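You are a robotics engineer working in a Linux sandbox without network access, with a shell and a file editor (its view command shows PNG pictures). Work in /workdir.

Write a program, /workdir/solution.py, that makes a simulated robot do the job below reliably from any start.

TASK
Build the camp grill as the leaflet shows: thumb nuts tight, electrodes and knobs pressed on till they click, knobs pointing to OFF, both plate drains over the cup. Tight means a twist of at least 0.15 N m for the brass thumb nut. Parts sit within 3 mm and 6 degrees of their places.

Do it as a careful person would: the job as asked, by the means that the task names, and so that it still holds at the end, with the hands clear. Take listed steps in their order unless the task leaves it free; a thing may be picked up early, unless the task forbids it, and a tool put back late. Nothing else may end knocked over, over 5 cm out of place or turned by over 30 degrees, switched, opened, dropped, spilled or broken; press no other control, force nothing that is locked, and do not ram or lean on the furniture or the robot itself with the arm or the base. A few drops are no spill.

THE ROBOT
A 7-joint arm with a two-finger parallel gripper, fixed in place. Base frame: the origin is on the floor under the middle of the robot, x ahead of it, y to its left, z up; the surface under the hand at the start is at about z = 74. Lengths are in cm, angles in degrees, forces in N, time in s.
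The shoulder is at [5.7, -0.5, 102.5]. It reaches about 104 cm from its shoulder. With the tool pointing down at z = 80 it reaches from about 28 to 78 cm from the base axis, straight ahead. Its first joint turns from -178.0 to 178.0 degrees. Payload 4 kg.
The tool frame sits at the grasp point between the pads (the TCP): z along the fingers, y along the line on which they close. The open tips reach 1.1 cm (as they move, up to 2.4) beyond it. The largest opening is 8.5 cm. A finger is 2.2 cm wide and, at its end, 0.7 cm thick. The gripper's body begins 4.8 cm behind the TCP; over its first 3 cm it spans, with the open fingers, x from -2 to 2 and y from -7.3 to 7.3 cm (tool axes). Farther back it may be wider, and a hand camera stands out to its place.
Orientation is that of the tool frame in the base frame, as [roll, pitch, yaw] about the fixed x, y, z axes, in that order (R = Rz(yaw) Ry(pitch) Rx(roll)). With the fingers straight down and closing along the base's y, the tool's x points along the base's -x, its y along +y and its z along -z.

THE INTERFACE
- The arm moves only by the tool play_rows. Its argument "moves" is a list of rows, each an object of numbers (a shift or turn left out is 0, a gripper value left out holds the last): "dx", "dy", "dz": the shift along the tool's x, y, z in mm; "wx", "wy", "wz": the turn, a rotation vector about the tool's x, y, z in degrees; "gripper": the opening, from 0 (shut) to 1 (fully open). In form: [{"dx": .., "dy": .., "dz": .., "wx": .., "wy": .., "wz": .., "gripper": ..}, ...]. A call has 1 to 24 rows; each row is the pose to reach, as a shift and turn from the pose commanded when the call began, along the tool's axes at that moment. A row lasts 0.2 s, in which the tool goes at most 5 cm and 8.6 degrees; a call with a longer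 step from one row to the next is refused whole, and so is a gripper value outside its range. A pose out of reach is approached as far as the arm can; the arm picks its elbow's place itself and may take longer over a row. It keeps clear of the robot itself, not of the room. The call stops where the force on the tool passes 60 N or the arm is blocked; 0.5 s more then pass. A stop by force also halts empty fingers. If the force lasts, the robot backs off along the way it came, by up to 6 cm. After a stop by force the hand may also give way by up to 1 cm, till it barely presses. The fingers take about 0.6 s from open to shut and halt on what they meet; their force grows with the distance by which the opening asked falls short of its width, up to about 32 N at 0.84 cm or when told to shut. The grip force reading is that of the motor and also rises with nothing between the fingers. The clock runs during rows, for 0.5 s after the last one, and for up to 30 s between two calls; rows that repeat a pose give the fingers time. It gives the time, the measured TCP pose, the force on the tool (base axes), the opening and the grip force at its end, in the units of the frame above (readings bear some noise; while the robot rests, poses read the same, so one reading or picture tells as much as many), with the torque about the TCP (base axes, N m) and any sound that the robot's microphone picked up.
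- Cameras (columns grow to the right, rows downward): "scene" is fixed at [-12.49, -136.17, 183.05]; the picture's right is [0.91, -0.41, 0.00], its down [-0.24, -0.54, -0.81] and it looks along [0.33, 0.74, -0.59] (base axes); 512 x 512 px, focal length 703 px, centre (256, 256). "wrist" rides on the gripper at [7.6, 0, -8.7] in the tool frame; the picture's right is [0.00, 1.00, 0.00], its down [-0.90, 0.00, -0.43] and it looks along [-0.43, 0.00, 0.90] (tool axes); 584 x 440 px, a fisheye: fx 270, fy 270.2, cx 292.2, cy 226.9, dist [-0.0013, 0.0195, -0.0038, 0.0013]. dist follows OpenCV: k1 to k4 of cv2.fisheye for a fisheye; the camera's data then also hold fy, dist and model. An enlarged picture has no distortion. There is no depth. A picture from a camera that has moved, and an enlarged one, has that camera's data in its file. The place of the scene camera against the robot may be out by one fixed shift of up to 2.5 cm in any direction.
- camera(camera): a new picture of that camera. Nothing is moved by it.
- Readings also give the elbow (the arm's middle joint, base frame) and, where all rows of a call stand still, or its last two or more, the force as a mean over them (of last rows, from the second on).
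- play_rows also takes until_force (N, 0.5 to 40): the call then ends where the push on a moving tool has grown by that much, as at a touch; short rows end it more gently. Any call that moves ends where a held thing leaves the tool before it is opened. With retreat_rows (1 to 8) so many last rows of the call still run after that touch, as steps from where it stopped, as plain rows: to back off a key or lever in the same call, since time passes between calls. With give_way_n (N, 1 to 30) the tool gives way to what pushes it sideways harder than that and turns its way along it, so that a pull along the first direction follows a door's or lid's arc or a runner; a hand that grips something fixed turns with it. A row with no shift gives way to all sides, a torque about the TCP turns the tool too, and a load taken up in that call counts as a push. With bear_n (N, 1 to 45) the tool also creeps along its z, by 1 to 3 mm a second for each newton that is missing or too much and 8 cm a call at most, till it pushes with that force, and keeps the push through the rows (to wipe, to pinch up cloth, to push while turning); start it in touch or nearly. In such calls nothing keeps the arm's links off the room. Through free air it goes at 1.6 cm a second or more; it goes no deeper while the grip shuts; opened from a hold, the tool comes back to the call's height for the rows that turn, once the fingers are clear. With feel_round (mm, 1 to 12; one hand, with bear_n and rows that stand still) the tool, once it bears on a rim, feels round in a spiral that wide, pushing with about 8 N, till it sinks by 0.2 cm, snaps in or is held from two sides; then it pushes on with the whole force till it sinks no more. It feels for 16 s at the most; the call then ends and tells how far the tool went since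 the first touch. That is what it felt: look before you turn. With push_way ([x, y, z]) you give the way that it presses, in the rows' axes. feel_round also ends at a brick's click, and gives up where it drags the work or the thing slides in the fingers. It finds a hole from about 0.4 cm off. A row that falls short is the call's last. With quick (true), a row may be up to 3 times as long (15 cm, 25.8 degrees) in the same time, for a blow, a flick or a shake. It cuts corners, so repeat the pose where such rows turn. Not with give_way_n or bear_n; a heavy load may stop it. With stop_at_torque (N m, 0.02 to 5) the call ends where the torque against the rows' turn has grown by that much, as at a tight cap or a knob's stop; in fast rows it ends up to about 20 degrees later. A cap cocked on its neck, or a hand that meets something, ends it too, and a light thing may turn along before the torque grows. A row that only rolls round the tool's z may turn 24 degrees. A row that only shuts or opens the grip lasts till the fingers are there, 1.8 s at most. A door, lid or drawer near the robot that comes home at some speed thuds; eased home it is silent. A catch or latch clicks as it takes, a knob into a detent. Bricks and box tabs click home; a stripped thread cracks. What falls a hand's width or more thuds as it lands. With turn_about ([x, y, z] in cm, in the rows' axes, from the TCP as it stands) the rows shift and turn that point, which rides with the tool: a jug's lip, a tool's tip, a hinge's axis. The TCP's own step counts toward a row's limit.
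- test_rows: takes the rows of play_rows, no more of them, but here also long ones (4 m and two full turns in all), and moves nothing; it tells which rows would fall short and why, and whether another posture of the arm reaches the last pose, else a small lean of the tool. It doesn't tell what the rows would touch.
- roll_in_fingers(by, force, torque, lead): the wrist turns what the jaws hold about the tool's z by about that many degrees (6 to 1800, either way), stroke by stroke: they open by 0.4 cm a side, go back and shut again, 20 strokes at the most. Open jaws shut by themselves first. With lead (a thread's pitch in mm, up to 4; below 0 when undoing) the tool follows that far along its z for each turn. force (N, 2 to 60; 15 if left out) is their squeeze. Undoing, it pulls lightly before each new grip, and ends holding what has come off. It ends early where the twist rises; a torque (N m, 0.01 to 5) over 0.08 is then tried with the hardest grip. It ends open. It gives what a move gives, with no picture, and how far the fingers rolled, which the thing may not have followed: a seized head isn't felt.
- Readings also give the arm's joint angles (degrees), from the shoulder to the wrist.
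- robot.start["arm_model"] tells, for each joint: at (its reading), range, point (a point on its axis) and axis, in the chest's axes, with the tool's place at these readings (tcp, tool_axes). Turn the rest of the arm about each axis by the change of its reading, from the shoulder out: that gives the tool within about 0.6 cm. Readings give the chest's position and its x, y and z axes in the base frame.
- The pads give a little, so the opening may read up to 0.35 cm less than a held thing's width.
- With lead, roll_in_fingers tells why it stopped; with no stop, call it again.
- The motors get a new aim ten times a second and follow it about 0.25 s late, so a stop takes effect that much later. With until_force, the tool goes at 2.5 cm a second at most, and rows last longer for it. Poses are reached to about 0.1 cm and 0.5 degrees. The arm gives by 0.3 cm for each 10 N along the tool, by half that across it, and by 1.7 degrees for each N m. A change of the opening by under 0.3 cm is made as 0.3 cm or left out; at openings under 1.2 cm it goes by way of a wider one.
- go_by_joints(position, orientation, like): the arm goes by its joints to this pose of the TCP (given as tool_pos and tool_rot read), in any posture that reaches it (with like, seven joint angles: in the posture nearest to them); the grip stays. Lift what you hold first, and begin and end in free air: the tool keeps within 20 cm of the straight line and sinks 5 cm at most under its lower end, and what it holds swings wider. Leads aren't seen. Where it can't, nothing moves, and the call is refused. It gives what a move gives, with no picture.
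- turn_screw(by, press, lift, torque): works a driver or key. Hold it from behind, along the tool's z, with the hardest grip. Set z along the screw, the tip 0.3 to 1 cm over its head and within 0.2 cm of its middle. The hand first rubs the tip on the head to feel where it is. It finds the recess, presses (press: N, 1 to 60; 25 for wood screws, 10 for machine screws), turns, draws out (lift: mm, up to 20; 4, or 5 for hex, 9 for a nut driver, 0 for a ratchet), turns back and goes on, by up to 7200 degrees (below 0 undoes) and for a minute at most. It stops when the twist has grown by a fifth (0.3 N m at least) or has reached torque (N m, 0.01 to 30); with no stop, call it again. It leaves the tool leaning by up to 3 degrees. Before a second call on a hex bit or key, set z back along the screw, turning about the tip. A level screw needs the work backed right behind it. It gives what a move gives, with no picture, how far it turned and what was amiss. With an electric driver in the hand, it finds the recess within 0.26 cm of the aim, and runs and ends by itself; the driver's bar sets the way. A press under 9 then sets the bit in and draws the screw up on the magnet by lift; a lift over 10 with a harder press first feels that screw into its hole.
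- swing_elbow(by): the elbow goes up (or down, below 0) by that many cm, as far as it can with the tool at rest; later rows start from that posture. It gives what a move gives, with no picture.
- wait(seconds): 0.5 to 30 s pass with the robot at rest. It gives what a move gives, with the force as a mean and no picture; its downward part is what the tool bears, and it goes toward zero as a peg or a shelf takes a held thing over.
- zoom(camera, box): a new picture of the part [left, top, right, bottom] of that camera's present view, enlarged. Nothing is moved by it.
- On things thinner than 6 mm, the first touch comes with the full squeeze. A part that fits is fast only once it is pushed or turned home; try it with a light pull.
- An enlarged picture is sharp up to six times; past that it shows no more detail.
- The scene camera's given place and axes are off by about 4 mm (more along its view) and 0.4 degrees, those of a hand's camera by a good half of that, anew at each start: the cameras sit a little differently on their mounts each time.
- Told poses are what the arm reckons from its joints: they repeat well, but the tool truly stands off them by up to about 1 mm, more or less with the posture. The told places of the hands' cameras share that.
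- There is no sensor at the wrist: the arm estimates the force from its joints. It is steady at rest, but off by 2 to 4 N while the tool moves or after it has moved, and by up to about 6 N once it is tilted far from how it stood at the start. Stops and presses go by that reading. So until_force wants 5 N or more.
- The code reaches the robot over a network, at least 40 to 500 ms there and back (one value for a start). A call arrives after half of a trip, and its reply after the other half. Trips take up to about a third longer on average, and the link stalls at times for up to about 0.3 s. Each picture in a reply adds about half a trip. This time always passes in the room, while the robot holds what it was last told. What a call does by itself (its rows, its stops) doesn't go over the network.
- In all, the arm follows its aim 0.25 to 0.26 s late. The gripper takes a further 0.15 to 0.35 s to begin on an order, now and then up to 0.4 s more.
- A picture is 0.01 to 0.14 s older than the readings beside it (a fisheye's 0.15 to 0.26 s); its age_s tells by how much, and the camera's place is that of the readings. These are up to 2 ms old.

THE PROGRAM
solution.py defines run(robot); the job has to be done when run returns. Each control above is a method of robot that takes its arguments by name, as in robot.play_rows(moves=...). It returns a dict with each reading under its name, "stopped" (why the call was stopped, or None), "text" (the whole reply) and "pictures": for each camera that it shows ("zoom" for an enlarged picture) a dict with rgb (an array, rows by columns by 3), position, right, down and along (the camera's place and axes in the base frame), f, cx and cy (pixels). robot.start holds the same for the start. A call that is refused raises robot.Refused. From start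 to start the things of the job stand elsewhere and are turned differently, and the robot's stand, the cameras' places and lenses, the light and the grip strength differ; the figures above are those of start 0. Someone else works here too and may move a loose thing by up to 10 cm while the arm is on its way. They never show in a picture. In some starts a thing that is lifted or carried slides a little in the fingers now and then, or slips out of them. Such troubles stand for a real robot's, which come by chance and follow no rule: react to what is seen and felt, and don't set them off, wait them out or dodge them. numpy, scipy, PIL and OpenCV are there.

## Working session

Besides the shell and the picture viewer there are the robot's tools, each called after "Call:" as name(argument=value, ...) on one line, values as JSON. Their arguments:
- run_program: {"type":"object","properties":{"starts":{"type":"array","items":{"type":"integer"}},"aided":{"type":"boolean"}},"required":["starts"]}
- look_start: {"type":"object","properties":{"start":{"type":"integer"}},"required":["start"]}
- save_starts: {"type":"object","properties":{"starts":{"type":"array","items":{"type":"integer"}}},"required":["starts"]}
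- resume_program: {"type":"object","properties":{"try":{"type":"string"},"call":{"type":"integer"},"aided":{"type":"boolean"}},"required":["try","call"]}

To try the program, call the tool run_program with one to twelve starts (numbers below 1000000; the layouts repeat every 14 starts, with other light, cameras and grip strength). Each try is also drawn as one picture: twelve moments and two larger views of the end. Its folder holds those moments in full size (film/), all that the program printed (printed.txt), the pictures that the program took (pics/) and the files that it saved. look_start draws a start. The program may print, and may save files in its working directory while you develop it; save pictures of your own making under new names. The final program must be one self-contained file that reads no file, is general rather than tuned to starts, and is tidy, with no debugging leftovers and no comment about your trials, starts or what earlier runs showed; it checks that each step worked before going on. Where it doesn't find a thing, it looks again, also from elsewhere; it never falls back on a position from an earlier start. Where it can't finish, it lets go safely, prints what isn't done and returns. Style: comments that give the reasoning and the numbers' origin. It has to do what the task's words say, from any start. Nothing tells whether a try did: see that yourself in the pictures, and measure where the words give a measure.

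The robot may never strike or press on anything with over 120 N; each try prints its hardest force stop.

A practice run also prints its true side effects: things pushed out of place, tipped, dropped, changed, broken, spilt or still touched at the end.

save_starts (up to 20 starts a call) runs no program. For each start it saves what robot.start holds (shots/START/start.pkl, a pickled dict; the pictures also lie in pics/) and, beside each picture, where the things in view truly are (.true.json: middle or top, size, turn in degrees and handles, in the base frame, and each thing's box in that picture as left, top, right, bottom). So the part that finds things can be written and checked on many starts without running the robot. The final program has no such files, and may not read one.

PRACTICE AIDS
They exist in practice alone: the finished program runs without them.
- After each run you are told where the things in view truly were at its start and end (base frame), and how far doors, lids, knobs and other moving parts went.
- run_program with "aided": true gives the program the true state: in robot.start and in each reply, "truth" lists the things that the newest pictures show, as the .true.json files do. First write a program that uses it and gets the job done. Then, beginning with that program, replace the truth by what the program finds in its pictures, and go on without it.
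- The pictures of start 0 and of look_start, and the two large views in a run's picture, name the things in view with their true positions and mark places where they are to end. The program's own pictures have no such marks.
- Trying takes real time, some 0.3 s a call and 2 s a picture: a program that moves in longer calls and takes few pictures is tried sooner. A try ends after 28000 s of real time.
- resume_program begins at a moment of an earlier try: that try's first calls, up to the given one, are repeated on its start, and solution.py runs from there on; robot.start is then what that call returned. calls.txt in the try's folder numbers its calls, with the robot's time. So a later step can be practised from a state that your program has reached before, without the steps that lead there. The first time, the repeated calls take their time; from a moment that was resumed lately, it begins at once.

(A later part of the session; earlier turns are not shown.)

```bash
cd /workdir && cat src/a_geometry.py src/b_shapes.py
```

```text
import collections
import functools
import itertools

import cv2
import numpy as np
from scipy.spatial import ConvexHull
from scipy.spatial.transform import Rotation

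EX, EY, EZ = np.eye(3)


# ---------------------------------------------------------------- poses (4 x 4 matrices, cm and degrees)

def unit(v):
    v = np.asarray(v, float)
    return v / np.linalg.norm(v, axis=-1, keepdims=True).clip(1e-12)


def rot(axis, degrees):
    return cv2.Rodrigues(unit(axis) * np.radians(degrees))[0]


def rotvec(R):
    return Rotation.from_matrix(R[:3, :3]).as_rotvec(degrees=True)


def pose(R=None, p=(0, 0, 0)):
    T = np.eye(4)
    if R is not None:
        T[:3, :3] = R
    T[:3, 3] = p
    return T


def flat_pose(x, y, z, yaw=0.0):
    return pose(rot(EZ, yaw), (x, y, z))


def inv(T):
    return pose(T[:3, :3].T, -T[:3, :3].T @ T[:3, 3])


def apply(T, points):
    return np.asarray(points, float) @ T[:3, :3].T + T[:3, 3]


def shifted(T, by):
    return pose(T[:3, :3], T[:3, 3] + by)


def turned(T, R, about):
    return pose(R @ T[:3, :3], about + R @ (T[:3, 3] - about))


def between(A, B, share):
    turn = Rotation.from_rotvec(share * rotvec(inv(A) @ B), degrees=True).as_matrix()
    return pose(A[:3, :3] @ turn, A[:3, 3] + share * (B - A)[:3, 3])


def near(A, B, cm, degrees):
    return np.linalg.norm((A - B)[:3, 3]) < cm and np.linalg.norm(rotvec(inv(A) @ B)) < degrees


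def heading(v):
    return float(np.degrees(np.arctan2(v[1], v[0])))


def towards(degrees):
    return np.array([np.cos(np.radians(degrees)), np.sin(np.radians(degrees)), 0.0])


def wrap(degrees, period=360.0):
    return (degrees + period / 2) % period - period / 2


def angle(a, b):
    return float(np.degrees(np.arccos(np.clip(unit(a) @ unit(b), -1, 1))))


def align(a, b):
    """The smallest rotation that takes direction a to direction b."""
    axis = np.cross(a, b)
    return rot(axis, angle(a, b)) if np.linalg.norm(axis) > 1e-9 else np.eye(3)


def hand_down(camera_heading):
    """Tool axes with the fingers straight down and the camera on the side of this heading."""
    x = towards(camera_heading)
    return np.c_[x, np.cross(-EZ, x), -EZ]


# ---------------------------------------------------------------- shapes: unions of convex solids, with their edges

class Solid:
    """A convex body lofted through rings of points; each edge keeps the normals of its two faces."""

    def __init__(self, rings, drawn=True):
        rings = np.asarray(rings, float)
        self.corners = rings.reshape(-1, 3)
        self.middle = self.corners.mean(0)
        self.radius = np.linalg.norm(self.corners - self.middle, axis=1).max()
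        self.planes = np.unique(ConvexHull(self.corners).equations.round(4), axis=0)
        following = np.roll(rings, -1, axis=1)
        sides = unit(np.cross(following[1:] - rings[:-1], rings[1:] - following[:-1]))
        outward = rings[:-1] + following[:-1] - 2 * rings[:-1].mean(1, keepdims=True)
        sides *= np.sign((sides * outward).sum())
        cap = np.broadcast_to(unit(np.cross(rings[0] - rings[0].mean(0), following[0] - rings[0]).sum(0)), rings[:1].shape)
        cap = cap * np.sign(cap[0, 0] @ (rings[-1].mean(0) - rings[0].mean(0)))
        faces = np.concatenate([-cap, sides, cap])
        around = np.stack([rings, following, faces[:-1], faces[1:]], 2).reshape(-1, 4, 3)
        along = np.stack([rings[:-1], rings[1:], sides, np.roll(sides, 1, axis=1)], 2).reshape(-1, 4, 3)
        self.edges = np.concatenate([around, along]) if drawn else np.zeros((0, 4, 3))


def prism(outline, low, high, axes=(0, 1, 2), drawn=True):
    """An outline in two of the axes, drawn out along the third."""
    rings = np.zeros((2, len(outline), 3))
    rings[:, :, axes[:2]] = outline
    rings[:, :, axes[2]] = [[low], [high]]
    return Solid(rings, drawn)


def block(x0, x1, y0, y1, z0, z1, drawn=True):
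    return prism([(x0, y0), (x1, y0), (x1, y1), (x0, y1)], z0, z1, drawn=drawn)


def circle(x, y, z, r, count=24):
    a = np.arange(count) * 2 * np.pi / count
    return np.c_[x + r * np.cos(a), y + r * np.sin(a), np.full(count, z)]


def lathe(profile, x=0.0, y=0.0, along_y=False, count=24, drawn=True):
    """A convex profile of (radius, height) pairs turned about a z axis, or about the y axis."""
    rings = np.array([circle(x, y, z, r, count) for r, z in profile])
    return Solid(rings[:, :, [0, 2, 1]] if along_y else rings, drawn)


def mark(points, normal):
    """A closed line on a face, such as a hole's rim or a painted sign."""
    points = np.asarray(points, float)
    normal = np.broadcast_to(unit(normal), points.shape)
    return np.stack([points, np.roll(points, -1, axis=0), normal, normal], 1)


class Shape:
    SHARP = np.cos(np.radians(28))  # flatter creases only show where they are the outline

    def __init__(self, solids, marks=(), spacing=0.3, counts=None):
        self.solids = solids
        self.corners = np.concatenate([s.corners for s in solids])
        self.middle = (self.corners.min(0) + self.corners.max(0)) / 2
        self.radius = np.linalg.norm(self.corners - self.middle, axis=1).max()
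        edges = np.concatenate([s.edges for s in solids] + list(marks))
        sharp = (edges[:, 2] * edges[:, 3]).sum(1) < self.SHARP
        sharp[len(edges) - sum(len(m) for m in marks):] = True
        length = np.linalg.norm(edges[:, 1] - edges[:, 0], axis=1)
        self.counts = np.maximum(1, np.round(length / spacing)).astype(int) if counts is None else counts
        index = np.repeat(np.arange(len(edges)), self.counts)
        part = np.concatenate([(np.arange(n) + 0.5) / n for n in self.counts])[:, None]
        edges = edges[index]
        self.points = edges[:, 0] * (1 - part) + edges[:, 1] * part
        self.tangents = unit(edges[:, 1] - edges[:, 0])
        self.normals = edges[:, 2:]
        self.sharp = sharp[index]
        self.weights = np.minimum(1.0, (length / self.counts / spacing)[index])

    def facing(self, eye):
        """Indices of the edge points that show as a line from this eye point, were nothing in front of them."""
        front = np.einsum('nij,nj->ni', self.normals, unit(eye - self.points)) > 0
        return np.flatnonzero((front[:, 0] != front[:, 1]) | (self.sharp & front[:, 0]))

    def hides(self, points, eye, grow=-0.015):
        """Which points have a solid between them and the eye (each ray is clipped by the solid's planes)."""
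        hidden = np.zeros(len(points), bool)
        rays = eye - points
        lengths = (rays * rays).sum(1)
        for solid in self.solids:
            to_middle = solid.middle - points
            nearest = ((to_middle * rays).sum(1) / lengths).clip(0, 1)
            miss = ((to_middle - nearest[:, None] * rays) ** 2).sum(1)
            test = np.flatnonzero((miss < (solid.radius + grow + 0.05) ** 2) & ~hidden)
            if len(test):
                height = points[test] @ solid.planes[:, :3].T + solid.planes[:, 3] - grow
                rate = rays[test] @ solid.planes[:, :3].T
                rate[np.abs(rate) < 1e-9] = 1e-9
                cross = -height / rate
                enter = np.where(rate < 0, cross, 0).max(1)
                leave = np.where(rate > 0, cross, 1).min(1)
                hidden[test] = enter < leave
        return hidden

    def gap(self, points):
        """A lower bound of each point's distance from the shape; below 0 inside."""
        return np.min([(points @ s.planes[:, :3].T + s.planes[:, 3]).max(1) for s in self.solids], axis=0)


# ---------------------------------------------------------------- pictures

class Picture:
    """A picture with its camera model. `told` is the camera's pose as reported, `mount` the error of that pose."""

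    def __init__(self, data, mount=None):
        self.rgb = data.get('rgb')
        u, _, vt = np.linalg.svd(np.array([data['right'], data['down'], data['along']], float).T)
        self.told = pose(u @ vt, data['position'])
        self.mount = np.eye(4) if mount is None else mount
        self.focal = np.array([data['f'], data.get('fy', data['f'])], float)
        self.centre = np.array([data['cx'], data['cy']], float) - 0.5
        self.dist = np.array(data['dist'], float) if data.get('model') == 'fisheye' else None
        self.blockers = []
        self._slopes = None

    @property
    def pose(self):
        return self.told @ self.mount

    @property
    def eye(self):
        return self.pose[:3, 3]

    def _bent(self, t):
        return t * (1 + np.polyval(self.dist[::-1], t * t) * t * t)

    def pixel(self, points):
        q = apply(inv(self.pose), points)
        if self.dist is None:
            return self.centre + self.focal * q[..., :2] / q[..., 2:].clip(1e-3)
        r = np.linalg.norm(q[..., :2], axis=-1, keepdims=True) + 1e-9
        return self.centre + self.focal * q[..., :2] / r * self._bent(np.arctan2(r, q[..., 2:]).clip(0, 1.6))

    def ray(self, pixels):
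        xy = (np.asarray(pixels, float) - self.centre) / self.focal
        r = np.linalg.norm(xy, axis=-1, keepdims=True) + 1e-9
        t = np.arctan(r) if self.dist is None else r
        for _ in range(0 if self.dist is None else 6):
            t = t * r / self._bent(t)
        return np.concatenate([np.sin(t) * xy / r, np.cos(t)], -1) @ self.pose[:3, :3].T

    def on_level(self, pixels, z):
        d = self.ray(pixels)
        return self.eye + d * (z - self.eye[2]) / d[..., 2:]

    def inside(self, pixels, margin=0):
        size = np.array(self.rgb.shape[1::-1])
        return ((pixels >= margin) & (pixels <= size - 1 - margin)).all(-1)

    def blocked(self, points):
        """Which points are behind the things known to stand in this picture: the hand, a held part, the box."""
        hidden = np.zeros(len(points), bool)
        for shape, T, grow in self.blockers:
            hidden |= shape.hides(apply(inv(T), points), apply(inv(T), self.eye), grow)
        return hidden

    @property
    def slopes(self):
        """Colour gradients. The square root lifts edges on the dark parts; the unit is the picture's own grain."""
        if self._slopes is None:
            image = cv2.GaussianBlur(np.sqrt(self.rgb.astype(np.float32) + 6), (0, 0), 0.9)
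            gx, gy = (cv2.Sobel(image, cv2.CV_32F, *order, scale=1 / 8) for order in ((1, 0), (0, 1)))
            grain = np.median(np.sqrt((gx * gx + gy * gy).sum(2))[::4, ::4]) + 0.02
            self._slopes = gx / grain, gy / grain
        return self._slopes


def sample(image, pixels):
    """Bilinear lookup at an array (rows, columns, 2) of pixel places."""
    pixels = pixels.astype(np.float32)
    return cv2.remap(image, pixels[..., 0], pixels[..., 1], cv2.INTER_LINEAR, borderMode=cv2.BORDER_REPLICATE)


# ---------------------------------------------------------------- fitting a shape's edges to pictures

class Edges:
    """The visible edge points of a posed shape in one picture, and the picture's edges found across them."""
    PEAKS = 5

    def __init__(self, shape, T, picture, reach, most=700, keep=None):
        eye = apply(inv(T), picture.eye)
        index = shape.facing(eye)
        if keep is not None:
            index = index[keep(shape.points[index])]
        index = index[picture.inside(picture.pixel(apply(T, shape.points[index])), 4)]
        index = index[~shape.hides(shape.points[index], eye)]
        index = index[~picture.blocked(apply(T, shape.points[index]))]
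        if len(index) > most:
            index = index[np.linspace(0, len(index) - 1, most).astype(int)]
        points = apply(T, shape.points[index])
        pixels = picture.pixel(points)
        # derivative[n, k]: how pixel n moves when its point moves along base axis k
        derivative = (picture.pixel(points[:, None] + 0.01 * np.eye(3)) - pixels[:, None]) / 0.01
        scale = np.linalg.norm(derivative, axis=(1, 2)) / np.sqrt(2)
        along = np.einsum('nk,nkc->nc', shape.tangents[index] @ T[:3, :3].T, derivative)
        self.weights = shape.weights[index] * np.minimum(1, 1.5 * np.linalg.norm(along, axis=1) / scale)
        along = unit(along)
        self.across = along[:, ::-1] * [1, -1]
        self.index, self.points, self.pixels, self.picture = index, points, pixels, picture
        self.pull = np.einsum('nkc,nc->nk', derivative, self.across)
        self.scale = float(np.median(scale)) if len(index) else 1.0
        self.reach = int(np.clip(reach * self.scale, 5, 70))
        self.offsets = self.strengths = np.zeros((0, self.PEAKS))
        self.profile = np.zeros((len(index), 2 * self.reach + 1), np.float32)
        if len(index):
            self._find_peaks(along)

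    def _find_peaks(self, along):
        steps = np.arange(-self.reach, self.reach + 1)
        line = self.pixels[:, None] + steps[:, None] * self.across[:, None]
        gx, gy = (sum(sample(g, line + k * along[:, None]) for k in (-2, 0, 2)) / 3 for g in self.picture.slopes)
        ax, ay = self.across[:, 0, None, None], self.across[:, 1, None, None]
        response = np.linalg.norm(gx * ax + gy * ay, axis=2)
        askew = np.linalg.norm(gx * ay - gy * ax, axis=2)
        value = np.maximum(0, response - 1.5 * askew) ** 2 * self.picture.inside(line)
        value = value / (value + 3.0 ** 2)  # an edge three times the grain counts half
        left, mid, right = response[:, :-2], response[:, 1:-1], response[:, 2:]
        peaks = np.where((mid > left) & (mid >= right), value[:, 1:-1], 0)
        self.profile[:, 1:-1] = peaks
        best = np.argsort(-peaks * (1 - 0.5 * np.abs(steps[1:-1]) / self.reach), axis=1)[:, :self.PEAKS]
        fine = 0.5 * (left - right) / np.minimum(left - 2 * mid + right, -1e-6)
        self.offsets = steps[1:-1][best] + np.take_along_axis(fine, best, 1).clip(-0.5, 0.5)
        self.strengths = np.take_along_axis(peaks, best, 1)

    def motion(self, pivot):
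        """Pixels across each edge for a shift (cm) and a turn (degrees) of the shape about the pivot."""
        return np.c_[self.pull, np.radians(np.cross(self.points - pivot, self.pull))]

    def support(self, width=1.5):
        """For each point, how well an edge of the picture lies on it (0 to 1)."""
        return (self.strengths * np.exp(-0.5 * (self.offsets / width) ** 2)).max(1, initial=0)


def best_guess(found, jacobians, spread, width, rng):
    """Random search, narrowed round by round, for the step that puts most model edges on picture edges."""
    tables = []
    for e in found:
        blur = max(1.0, width * e.scale)
        kernel = np.exp(-0.5 * (np.arange(-int(2 * blur), int(2 * blur) + 1) / blur) ** 2)
        padded = np.pad(e.profile, ((0, 0), (len(kernel) // 2,) * 2))
        table = np.max([k * padded[:, i:i + e.profile.shape[1]] for i, k in enumerate(kernel)], axis=0)
        table[:, [0, -1]] = 0
        tables.append(table * e.weights[:, None])
    total = sum(e.weights.sum() for e in found)
    elite = np.zeros((1, len(spread)))
    for size in (1.0, 0.35, 0.15, 0.07):
        tries = np.r_[elite, elite[rng.integers(len(elite), size=1200)] + rng.normal(size=(1200, len(spread))) * spread * size]
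        score = -0.004 * total * ((tries / spread) ** 2).sum(1)
        for e, J, table in zip(found, jacobians, tables):
            column = np.rint(tries @ J.T + e.reach).astype(int).clip(0, 2 * e.reach)
            score += table[np.arange(len(J)), column].sum(1)
        elite = tries[np.argsort(-score)[:25]]
    return elite[0]


def settle(found, jacobians, spread, step, so_far, widths=(3.0, 2.0, 1.5, 1.2, 1.2)):
    """Least squares with soft matches between model and picture edges; returns the step."""
    J = np.concatenate(jacobians)
    offsets, strengths, weights = (np.concatenate([getattr(e, k) for e in found]) for k in ('offsets', 'strengths', 'weights'))
    for width in widths:
        match = strengths * np.exp(-0.5 * ((offsets - (J @ step)[:, None]) / width) ** 2)
        # Neighbouring points share their errors, so each counts as a tenth of a measurement good to 1 px.
        match *= (0.1 * weights / (match.sum(1) + 0.1))[:, None]
        information = J.T @ (J * match.sum(1)[:, None]) + np.diag(spread ** -2.0)
        step = np.linalg.solve(information, J.T @ (match * offsets).sum(1) - so_far / spread ** 2)
    return step


def moved(T, twist, pivot):
    return shifted(turned(T, Rotation.from_rotvec(twist[3:], degrees=True).as_matrix(), pivot), twist[:3])


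def support(found):
    total = sum(e.weights.sum() for e in found)
    return float(sum(e.support() @ e.weights for e in found) / (total + 10))


def fit(shape, T, pictures, freedom, pivot=None, keep=None):
    """Moves a shape onto the pictures. Each row of freedom is a twist that it may be off by (one sigma).

    Returns the pose and the share of its visible edges that the pictures show.
    """
    freedom = np.asarray(freedom, float)
    pivot = apply(T, shape.middle) if pivot is None else pivot
    spread, so_far = np.ones(len(freedom)), np.zeros(len(freedom))
    slack = np.linalg.norm(freedom[:, :3], axis=1).max() + np.radians(np.linalg.norm(freedom[:, 3:], axis=1).max()) * shape.radius / 2
    rng = np.random.default_rng(0)
    for size in (1.0, 0.4, 0, 0):
        found = [Edges(shape, T, p, max(0.15, 2.2 * slack * size), 350 if size else 900, keep) for p in pictures]
        found = [e for e in found if len(e.index)]
        if not found:
            return T, 0.0
        jacobians = [e.motion(pivot) @ freedom.T for e in found]
        step = best_guess(found, jacobians, spread * size, 0.1 * slack * size, rng) if size else 0 * spread
        step = settle(found, jacobians, spread, step, so_far)
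        so_far = so_far + step
        T = moved(T, step @ freedom, pivot)
        pivot = pivot + (step @ freedom)[:3]
    return T, support([Edges(shape, T, p, 0, 900, keep) for p in pictures])


def on_table(shift, turn):
    """The freedom of a thing that rests on a level surface."""
    return np.diag([shift, shift, 0, 0, 0, turn])[[0, 1, 5]]


# ---------------------------------------------------------------- the kit, as measured in enlarged pictures
# The box's frame has its origin on the table under the box's middle, x to the right and y to the back.

BURNER_X, BURNER_Z, STUD_Y, STUD_TOP = 7.7, 4.0, 7.72, 5.4
SOCKET_X, SOCKET_Y, SOCKET_TOP = 3.0, 0.11, 3.63
STEM_X, STEM_Y, STEM_TOP, DECK_TOP = 9.2, -9.5, 7.18, 5.32
SADDLE_TOP, FENCE_TOP, RIM_TOP, RECESS_Y, RECESS_FLOOR = 4.4, 5.0, 7.5, -8.3, 4.0
SIDE_SLOT_X, SIDE_SLOT_Y, BACK_SLOT_Y, CLIP_FLOOR, CLIP_TOP = 16.06, 2.71, 12.26, 4.0, 6.0
TAB_HOLE_Y, BLOCK_HOLE_X, BLOCK_TOP, RACK_FLOOR, RACK_PITCH = 5.9, 2.2, 1.8, 0.6, 3.5


def box_shape():
    solids = [block(-15.5, 15.5, -6.3, 11.7, 1.63, 2.13), block(-0.3, 0.3, -6.02, 11.42, 2.13, RIM_TOP),
              block(-15.5, 15.5, -6.3, -6.02, 2.13, RIM_TOP), block(-15.5, 15.5, 11.42, 11.7, 2.13, RIM_TOP),
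              block(-2.9, 2.9, -10.3, -6.3, 1.63, RECESS_FLOOR), block(-2.9, 2.9, -12.3, -10.3, 1.63, 4.56)]
    marks = []
    for s in (-1, 1):
        x = s * BURNER_X
        solids += [block(s * 15.22, s * 15.5, -6.3, 11.7, 2.13, RIM_TOP), block(s * 2.9, s * 15.5, -12.3, -6.3, 1.63, DECK_TOP),
                   lathe([(0.8, 2.13), (0.8, 3.85)], x, STUD_Y), lathe([(0.25, 3.85), (0.25, STUD_TOP)], x, STUD_Y, count=16),
                   lathe([(0.8, 2.13), (0.8, SOCKET_TOP)], s * SOCKET_X, SOCKET_Y)]
        solids.append(prism([(0.4 * towards(a))[:2] + (s * STEM_X, STEM_Y) for a in range(-45, 226, 27)], DECK_TOP, STEM_TOP))
        marks.append(mark(circle(s * SOCKET_X, SOCKET_Y, SOCKET_TOP, 0.39, 16), EZ))
        for inner, outer, end in ((-3.51, -4.85, -5.13), (3.73, 5.07, 5.35)):  # the saddles and their fences
            solids.append(block(x - 1, x + 1, inner, outer, 2.13, 3.12))
            for u in (-1, 1):
                solids += [block(x + u, x + u * 2.81, inner, outer, 2.13, SADDLE_TOP),
                           block(x + u * 2.52, x + u * 2.81, inner, end, SADDLE_TOP, FENCE_TOP),
                           block(x + u * 1.41, x + u * 2.52, outer, end, SADDLE_TOP, FENCE_TOP)]
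        for a, b, end in ((-3.19, -1.42, -3.49), (8.61, 6.83, 8.91)):  # each clip has two cheeks and an end
            solids += [block(s * 15.5, s * 15.82, a, b, 3, CLIP_TOP), block(s * 16.3, s * 16.57, a, b, 3, CLIP_TOP),
                       block(s * 15.5, s * 16.57, a, end, 3, CLIP_TOP)]
        solids += [block(s * 7.21, s * 9, 11.7, 12.02, 3, CLIP_TOP), block(s * 7.21, s * 9, 12.5, 12.77, 3, CLIP_TOP),
                   block(s * 9, s * 9.3, 11.7, 12.77, 3, CLIP_TOP)]
    return Shape(solids, marks, 0.25)


def burner_shape():
    tab = [(-1.1, 3.5), (1.1, 3.5), (1.1, 6.6), (0.6, 7.1), (-0.6, 7.1), (-1.1, 6.6)]
    solids = [lathe([(0.9, -7.15), (0.9, 3.3), (0.39, 4.1)], along_y=True), prism(tab, -0.2, 0.2)]
    marks = [mark(circle(0, TAB_HOLE_Y, 0.2, 0.365, 16), EZ)]
    marks += [mark(circle(0, 0.7 * i - 4.95, 0.9, 0.1, 6) @ R.T, R @ EZ) for i in range(12) for R in (rot(EY, -32), rot(EY, 32))]
    return Shape(solids, marks, 0.15)


def plate_shape(drain_side):
    s = drain_side
    solids = [block(-7.55, 7.55, -8.27, 9.5, 0.8, 1.1), block(-7.55, 7.55, 9.15, 9.5, 1.1, 2.7),
              block(-7.55, -7.2, -8.27, 9.5, 1.1, 2.7), block(7.2, 7.55, -8.27, 9.5, 1.1, 2.7),
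              block(-s * 7.55, s * 4.73, -8.27, -7.92, 1.1, 2.7), block(s * 4.92, s * 7.06, -9.46, -8.27, 0.8, 1.1)]
    solids += [block(a * 7.25, a * 5.75, y, y - np.sign(y) * 1.5, 0, 0.8, drawn=False) for a in (-1, 1) for y in (-7.97, 9.2)]
    solids += [block(x - 0.27, x + 0.27, -5.9, 8.2, 1.1, 1.45) for x in 1.6 * (np.arange(8) - 3.5) if s < 0]
    return Shape(solids, (), 0.25)


def nut_shape():
    a = np.arange(36) * np.pi / 18
    rings = [np.c_[np.outer(1.08 + 0.14 * np.cos(6 * a) - less, [1, 1]) * np.c_[np.cos(a), np.sin(a)], np.full(36, z)]
             for less, z in ((0, 0.8), (0, 1.95))]
    return Shape([lathe([(0.75, 0), (0.75, 0.8)]), Solid(rings)], [mark(circle(0, 0, 2.0, 0.335, 16), EZ)], 0.08)


def knob_shape():
    bar = [(-0.57, -1.63), (0.57, -1.63), (0.57, 1.08), (0, 1.75), (-0.57, 1.08)]
    return Shape([lathe([(1.91, 0), (1.91, 0.9), (1.5, 1.69)], count=32), prism(bar, 1.69, 2.75)],
                 [mark([(-0.3, 0.45, 2.75), (0.3, 0.45, 2.75), (0, 1.4, 2.75)], EZ)], 0.1)


def cup_shape():
    walls = [block(s * 2.52, s * 2.8, -1.9, 1.9, 0.3, 3.6) for s in (-1, 1)] + \
            [block(-2.52, 2.52, s * 1.62, s * 1.9, 0.3, 3.6) for s in (-1, 1)]
    return Shape([block(-2.8, 2.8, -1.9, 1.9, 0, 0.3)] + walls, (), 0.15)


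def guard_sheet(half, y=0.0, z=0.0):
    outline = np.array([(-half, 0), (half, 0), (half, 6.8), (half - 1.2, 8), (1.2 - half, 8), (-half, 6.8)])
    return prism(outline + (0, z), y - 0.15, y + 0.15, (0, 2, 1))


def guard_shape(half):
    """Seen edge on, only the short edges across the sheet tell where it ends, so they are given more weight."""
    sheet = guard_sheet(half)
    across = sheet.edges[np.abs(sheet.edges[:, 0, 1] - sheet.edges[:, 1, 1]) > 0.2]
    return Shape([sheet], [across] * 5, 0.2)


def rack_solids():
    spans = ((-4.82, -3.7), (-3.3, -0.2), (0.2, 3.3), (3.7, 4.82))
    return [block(-5.5, 5.5, -4.82, 4.82, 0, RACK_FLOOR)] + [block(s * 3.2, s * 4.8, a, b, RACK_FLOOR, 2.05) for s in (-1, 1) for a, b in spans]


SHAPES = {
    'box': box_shape(),
    'burner': burner_shape(),
    'nut': nut_shape(),
    'electrode': Shape([lathe([(0.24, -1.3), (0.32, -1.05), (0.32, 0)], count=16), lathe([(0.65, 0), (0.65, 1.7), (0.4, 2.0)]),
                        lathe([(0.08, 2.0), (0.08, 2.8)], count=6)], (), 0.08),
    'tent': Shape([prism([(-2.41, 0), (2.41, 0), (2.41, 1.08), (0, 2.15), (-2.41, 1.08)], -4.85, 4.85, (0, 2, 1))], (), 0.15),
    'knob': knob_shape(),
    'cup': cup_shape(),
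    'flat plate': plate_shape(1),
    'ribbed plate': plate_shape(-1),
    'back guard': guard_shape(8.9),
    'side guard': guard_shape(5.8),
    'rack': Shape(rack_solids(), (), 0.15),
    'full rack': Shape(rack_solids() + [guard_sheet(half, i * RACK_PITCH, RACK_FLOOR) for i, half in ((-1, 8.9), (0, 5.8), (1, 5.8))], (), 0.25),
    'block': Shape([block(-4.2, 4.2, -2, 2, 0, BLOCK_TOP)],
                   [mark(circle(s * BLOCK_HOLE_X, 0, BLOCK_TOP, 0.42, 16), EZ) for s in (-1, 1)], 0.15),
    'leaflet': Shape([prism([(0, 0), (15.25, 26.4), (15.5, 26.25), (0.25, -0.15)], -20.9, 20.9, (1, 2, 0))], (), 1.0),
}


# ---------------------------------------------------------------- the hand (tool frame), from its pictures

FULL_OPENING, PAD_HALF_WIDTH, PAD_LENGTH = 8.53, 1.1, 3.76


def tip(opening):
    """How far the pads reach beyond the TCP: they swing on links 5.7 cm long, and reach 1.1 cm when open."""
    return np.sqrt(5.715 ** 2 - (3.7 - (FULL_OPENING - opening) / 2) ** 2) - 3.256


def pads_shape(opening):
    """Each pad is a layer of rubber on a light metal plate."""
    end, half = tip(opening), opening / 2 + 0.01
    outline = [(-1.1, end - PAD_LENGTH), (1.1, end - PAD_LENGTH), (1.1, end - 0.35), (0.75, end), (-0.75, end), (-1.1, end - 0.35)]
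    return Shape([prism(outline, s * (half + a), s * (half + b), (0, 2, 1)) for s in (-1, 1) for a, b in ((0, 0.156), (0.156, 0.665))], (), 0.08)


@functools.lru_cache(64)
def hand_shape(opening):
    """The palm and the fingers: all of the hand that its camera sees."""
    end, half = tip(opening), opening / 2
    solids = [block(-1.6, 1.6, -3.8, 3.8, -9, -4.8)]
    for s in (-1, 1):
        knuckle = [(half + 0.4, end - 3.6), (half + 1.9, end - 3.6), (half + 3.2, end - 5.2), (6.2 + 0.16 * half, -7), (6.2, -9.5), (0.5, -7)]
        solids += [block(-1.1, 1.1, s * half, s * (half + 0.7), end - PAD_LENGTH, end),
                   block(-0.75, 0.75, s * (half + 0.7), s * (half + 1.4), end - PAD_LENGTH, end - 0.6),
                   prism(np.array(knuckle) * [s, 1], -1.5, 1.5, (1, 2, 0))]
    return Shape(solids, (), 1.0)


# Behind the fingers: the palm, the gripper's body, the wrist, a plug's housing, and two cameras.
WRIST = Shape([block(-2, 2, -3.8, 3.8, -9, -4.8), lathe([(3.8, -14), (3.8, -8.7)], count=12), lathe([(4.7, -36), (4.7, -14)], count=12),
               block(-5.3, -3.3, -1.6, 1.6, -12, -8.7), block(3.3, 7.7, -4.3, 4.3, -17, -14.5),
               prism([(3.3, -12), (9.8, -12), (9.8, -8), (8.6, -8), (3.3, -9.2)], -2.2, 2.2, (0, 2, 1))], (), 1.0)
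```

```bash
cd /workdir && cat src/c_arm.py
```

```text
# ---------------------------------------------------------------- the arm

class Trouble(Exception):
    """A step did not work out; the caller may look again and retry."""


class Kinematics:
    """The arm as two links in an upright plane with the elbow up, used to plan only poses that it can take."""

    def __init__(self, start):
        model = start['arm_model']
        chest = pose(np.array(start['chest axes']).T, start['chest position'])
        points, axes = apply(chest, model['point']), unit(np.array(model['axis']) @ chest[:3, :3].T)
        self.limits = np.array(model['range'])
        self.column = points[0] * [1, 1, 0]
        self.shoulder = self.column + points[1, 2] * EZ
        self.upper, self.fore = abs((points[3] - points[1]) @ axes[2]), abs((points[5] - points[3]) @ axes[4])
        self.hand = abs((apply(chest, model['tcp']) - points[5]) @ axes[6])

    def polar(self, T):
        """A tool pose as bearing, radius and height about the first joint, lean (2) and the camera's heading.

        Straight lines in these numbers go round the robot and never cross the last joint's end stop.
        """
        bearing = heading(T[:3, 3] - self.column)
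        R = rot(EZ, -bearing) @ T[:3, :3]
        lean = align(-EZ, R[:, 2])
        radius = np.linalg.norm((T[:3, 3] - self.column)[:2])
        return np.array([bearing, radius, T[2, 3], *rotvec(lean)[:2], heading(lean.T @ R[:, 0])])

    def from_polar(self, v):
        lean = Rotation.from_rotvec([v[3], v[4], 0], degrees=True).as_matrix()
        return pose(rot(EZ, v[0]) @ lean @ hand_down(v[5]), self.column + v[1] * towards(v[0]) + v[2] * EZ)

    def joints(self, T):
        """The joint angles for a tool pose, or None where the wrist is out of the links' reach."""
        wrist = T[:3, 3] - self.hand * T[:3, 2] - self.shoulder
        span = np.linalg.norm(wrist)
        if not abs(self.upper - self.fore) < span < self.upper + self.fore:
            return None
        elbow = np.degrees(np.arccos((span ** 2 - self.upper ** 2 - self.fore ** 2) / (2 * self.upper * self.fore)))
        shoulder = angle(wrist, EZ) - np.degrees(np.arccos((span ** 2 + self.upper ** 2 - self.fore ** 2) / (2 * self.upper * span)))
        R = (rot(EZ, heading(wrist)) @ rot(EY, shoulder + elbow)).T @ T[:3, :3]
        return np.array([heading(wrist), shoulder, 0, elbow, -heading(R[:, 2]), angle(R[:, 2], EZ), heading(R[2])])

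    def ease(self, T):
        """How many degrees the tightest joint has left; the elbow should also stay bent by 15 degrees, and ahead of the shoulder."""
        joints = self.joints(T)
        if joints is None:
            return -99.0
        turn = self.polar(T)[5]
        joints[6] = turn + wrap(joints[6] - turn)
        # The arm may hold its elbow out sideways, which takes up some of the last joint's range.
        return min(np.min([joints - self.limits[:, 0], self.limits[:, 1] - joints] - 8 * np.eye(7)[6]),
                   joints[1], joints[3] - 15, 100 - abs(joints[4]), 176 - abs(turn))


class Arm:
    """Moves and pictures in terms of the pads' true pose, which is the told one times a fixed offset."""

    def __init__(self, robot):
        self.robot = robot
        self.model = Kinematics(robot.start)
        self.offset, self.mount = np.eye(4), np.eye(4)
        self.holding = 0.0  # the width of what is held
        self.clicked = False
        self.read(robot.start)
        self.lens = Picture(robot.start['pictures']['wrist'])
        self.camera = inv(self.told) @ self.lens.told

    def read(self, reply, asked=None):
        self.reply = reply
        self.told = pose(Rotation.from_euler('xyz', reply['tool_rot'], degrees=True).as_matrix(), reply['tool_pos'])
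        self.width = reply['grip_width']
        self.clicked |= any(line.startswith('heard') and ('snap' in line or 'click' in line) for line in reply['text'].splitlines())
        # Rows count from the pose last commanded. The joints stick and slip by some 0.4 mm about it, anew in each move,
        # so only a share of what the reading differs from the pose asked is taken for a lasting error.
        reached = asked is not None and not reply['stopped'] and near(asked, self.pose, 0.2, 1)
        self.aim = between(asked, self.pose, 0.4) if reached else self.pose
        return reply

    @property
    def pose(self):
        return self.told @ self.offset

    def play(self, poses, opening=None, **options):
        moves = []
        for T in poses:
            step = self.offset @ inv(self.aim) @ T @ inv(self.offset)
            moves.append(dict(zip(('dx', 'dy', 'dz', 'wx', 'wy', 'wz'), np.r_[10 * step[:3, 3], rotvec(step)].round(4).tolist())))
            if opening is not None:
                moves[-1]['gripper'] = float(np.clip(opening / FULL_OPENING, 0, 1))
        reply = self.read(self.robot.play_rows(moves=moves, **options), poses[-1])
        if self.holding and ('left the tool' in reply['text'] or self.width < 0.4 * self.holding):
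            self.holding = 0.0
            raise Trouble('it slipped out of the fingers')
        return reply

    def follow(self, path, speed=1.0, opening=None, strict=True):
        """Goes through free air along finely spaced poses, gathering and losing speed over three rows."""
        # A row may be 5 cm and 8.6 degrees long; a tenth is kept in hand for the arm's own errors.
        rows = np.cumsum([0] + [max(np.linalg.norm((b - a)[:3, 3]) / 4.5, np.linalg.norm(rotvec(inv(a) @ b)) / 7.6) / speed + 1e-6
                                for a, b in zip(path, path[1:])])
        for part in np.array_split(np.arange(len(path) - 1), int(rows[-1] // 17) + 1):
            start, end = rows[part[0]], rows[part[-1] + 1]
            count = next(n for n in range(1, 99) if sum(min(1, (i + 1) / 3, (n - i) / 3) for i in range(n)) >= end - start)
            steps = np.cumsum([min(1, (i + 1) / 3, (count - i) / 3) for i in range(count)])
            places = np.interp(start + steps / steps[-1] * (end - start), rows, np.arange(len(path)))
            poses = [between(path[int(x)], path[min(int(x) + 1, len(path) - 1)], x % 1) for x in places]
            reply = self.play(poses + poses[-1:] * int(end == rows[-1]), opening)
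            if reply['stopped'] or (strict and 'out of reach' in reply['text']):
                raise Trouble(f"the arm was stopped on its way: {reply['stopped'] or 'out of reach'}")

    def go(self, T, speed=1.0, strict=True):
        self.follow([between(self.aim, T, t) for t in np.linspace(0, 1, 25)], speed, strict=strict)

    def push(self, T, force, pace):
        """Goes straight on, by `pace` cm a row, till the push has grown by `force`."""
        start = self.aim
        count = int(np.clip(max(np.linalg.norm((T - start)[:3, 3]) / pace, np.linalg.norm(rotvec(inv(start) @ T)) / 6) + 1, 1, 23))
        return self.play([between(start, T, (i + 1) / count) for i in range(count)], until_force=force)

    def touch(self, T, force=6.0, pace=0.45):
        """Goes straight on till something is in the way; returns by how many cm it fell short.

        The force reading wanders by 4 N, so a stop counts only if a second push gets no further.
        """
        way, short = unit((T - self.pose)[:3, 3]), np.inf
        while True:
            stopped = self.push(T, force, pace)['stopped']
            before, short = short, float((T - self.pose)[:3, 3] @ way)
            if not stopped or short < 0.12 or before - short < 0.12:
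                return short
            pace = min(pace, 0.2)

    def grip(self, opening):
        self.holding = 0.0
        self.play([self.aim], opening)

    def raise_elbow(self):
        """The arm lets its elbow drift sideways as the hand rolls; upright, it has the reach that was planned for."""
        if abs(self.reply['joint angles'][2]) > 25:
            self.read(self.robot.swing_elbow(by=30))

    def reset(self, T):
        """Goes to a pose by the joints, which brings the elbow back into the upright plane."""
        told = T @ inv(self.offset)
        self.read(self.robot.go_by_joints(position=told[:3, 3].tolist(), like=self.model.joints(told).tolist(),
                                          orientation=Rotation.from_matrix(told[:3, :3]).as_euler('xyz', degrees=True).tolist()))

    def look(self, points=None):
        """A wrist picture, enlarged round these points if there are any."""
        if points is None:
            data = self.robot.camera(camera='wrist')['pictures']['wrist']
        else:
            self.lens.told, self.lens.mount = self.told @ self.camera, self.mount
            pixels, size = self.lens.pixel(points), np.array(self.lens.rgb.shape[1::-1])
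            low, high = (np.clip(x, 0.12 * size, 0.88 * size) for x in (pixels.min(0), pixels.max(0)))
            half = np.maximum((high - low) / 2 + 6, size / 12)  # more than six times shows no more detail
            box = np.r_[np.maximum((low + high) / 2 - half, 0), np.minimum((low + high) / 2 + half, size)]
            data = self.robot.zoom(camera='wrist', box=box.tolist())['pictures']['zoom']
        picture = Picture(data, self.mount)
        picture.blockers = [(hand_shape(round(self.width, 1)), self.pose, 0.08)]
        return picture
```

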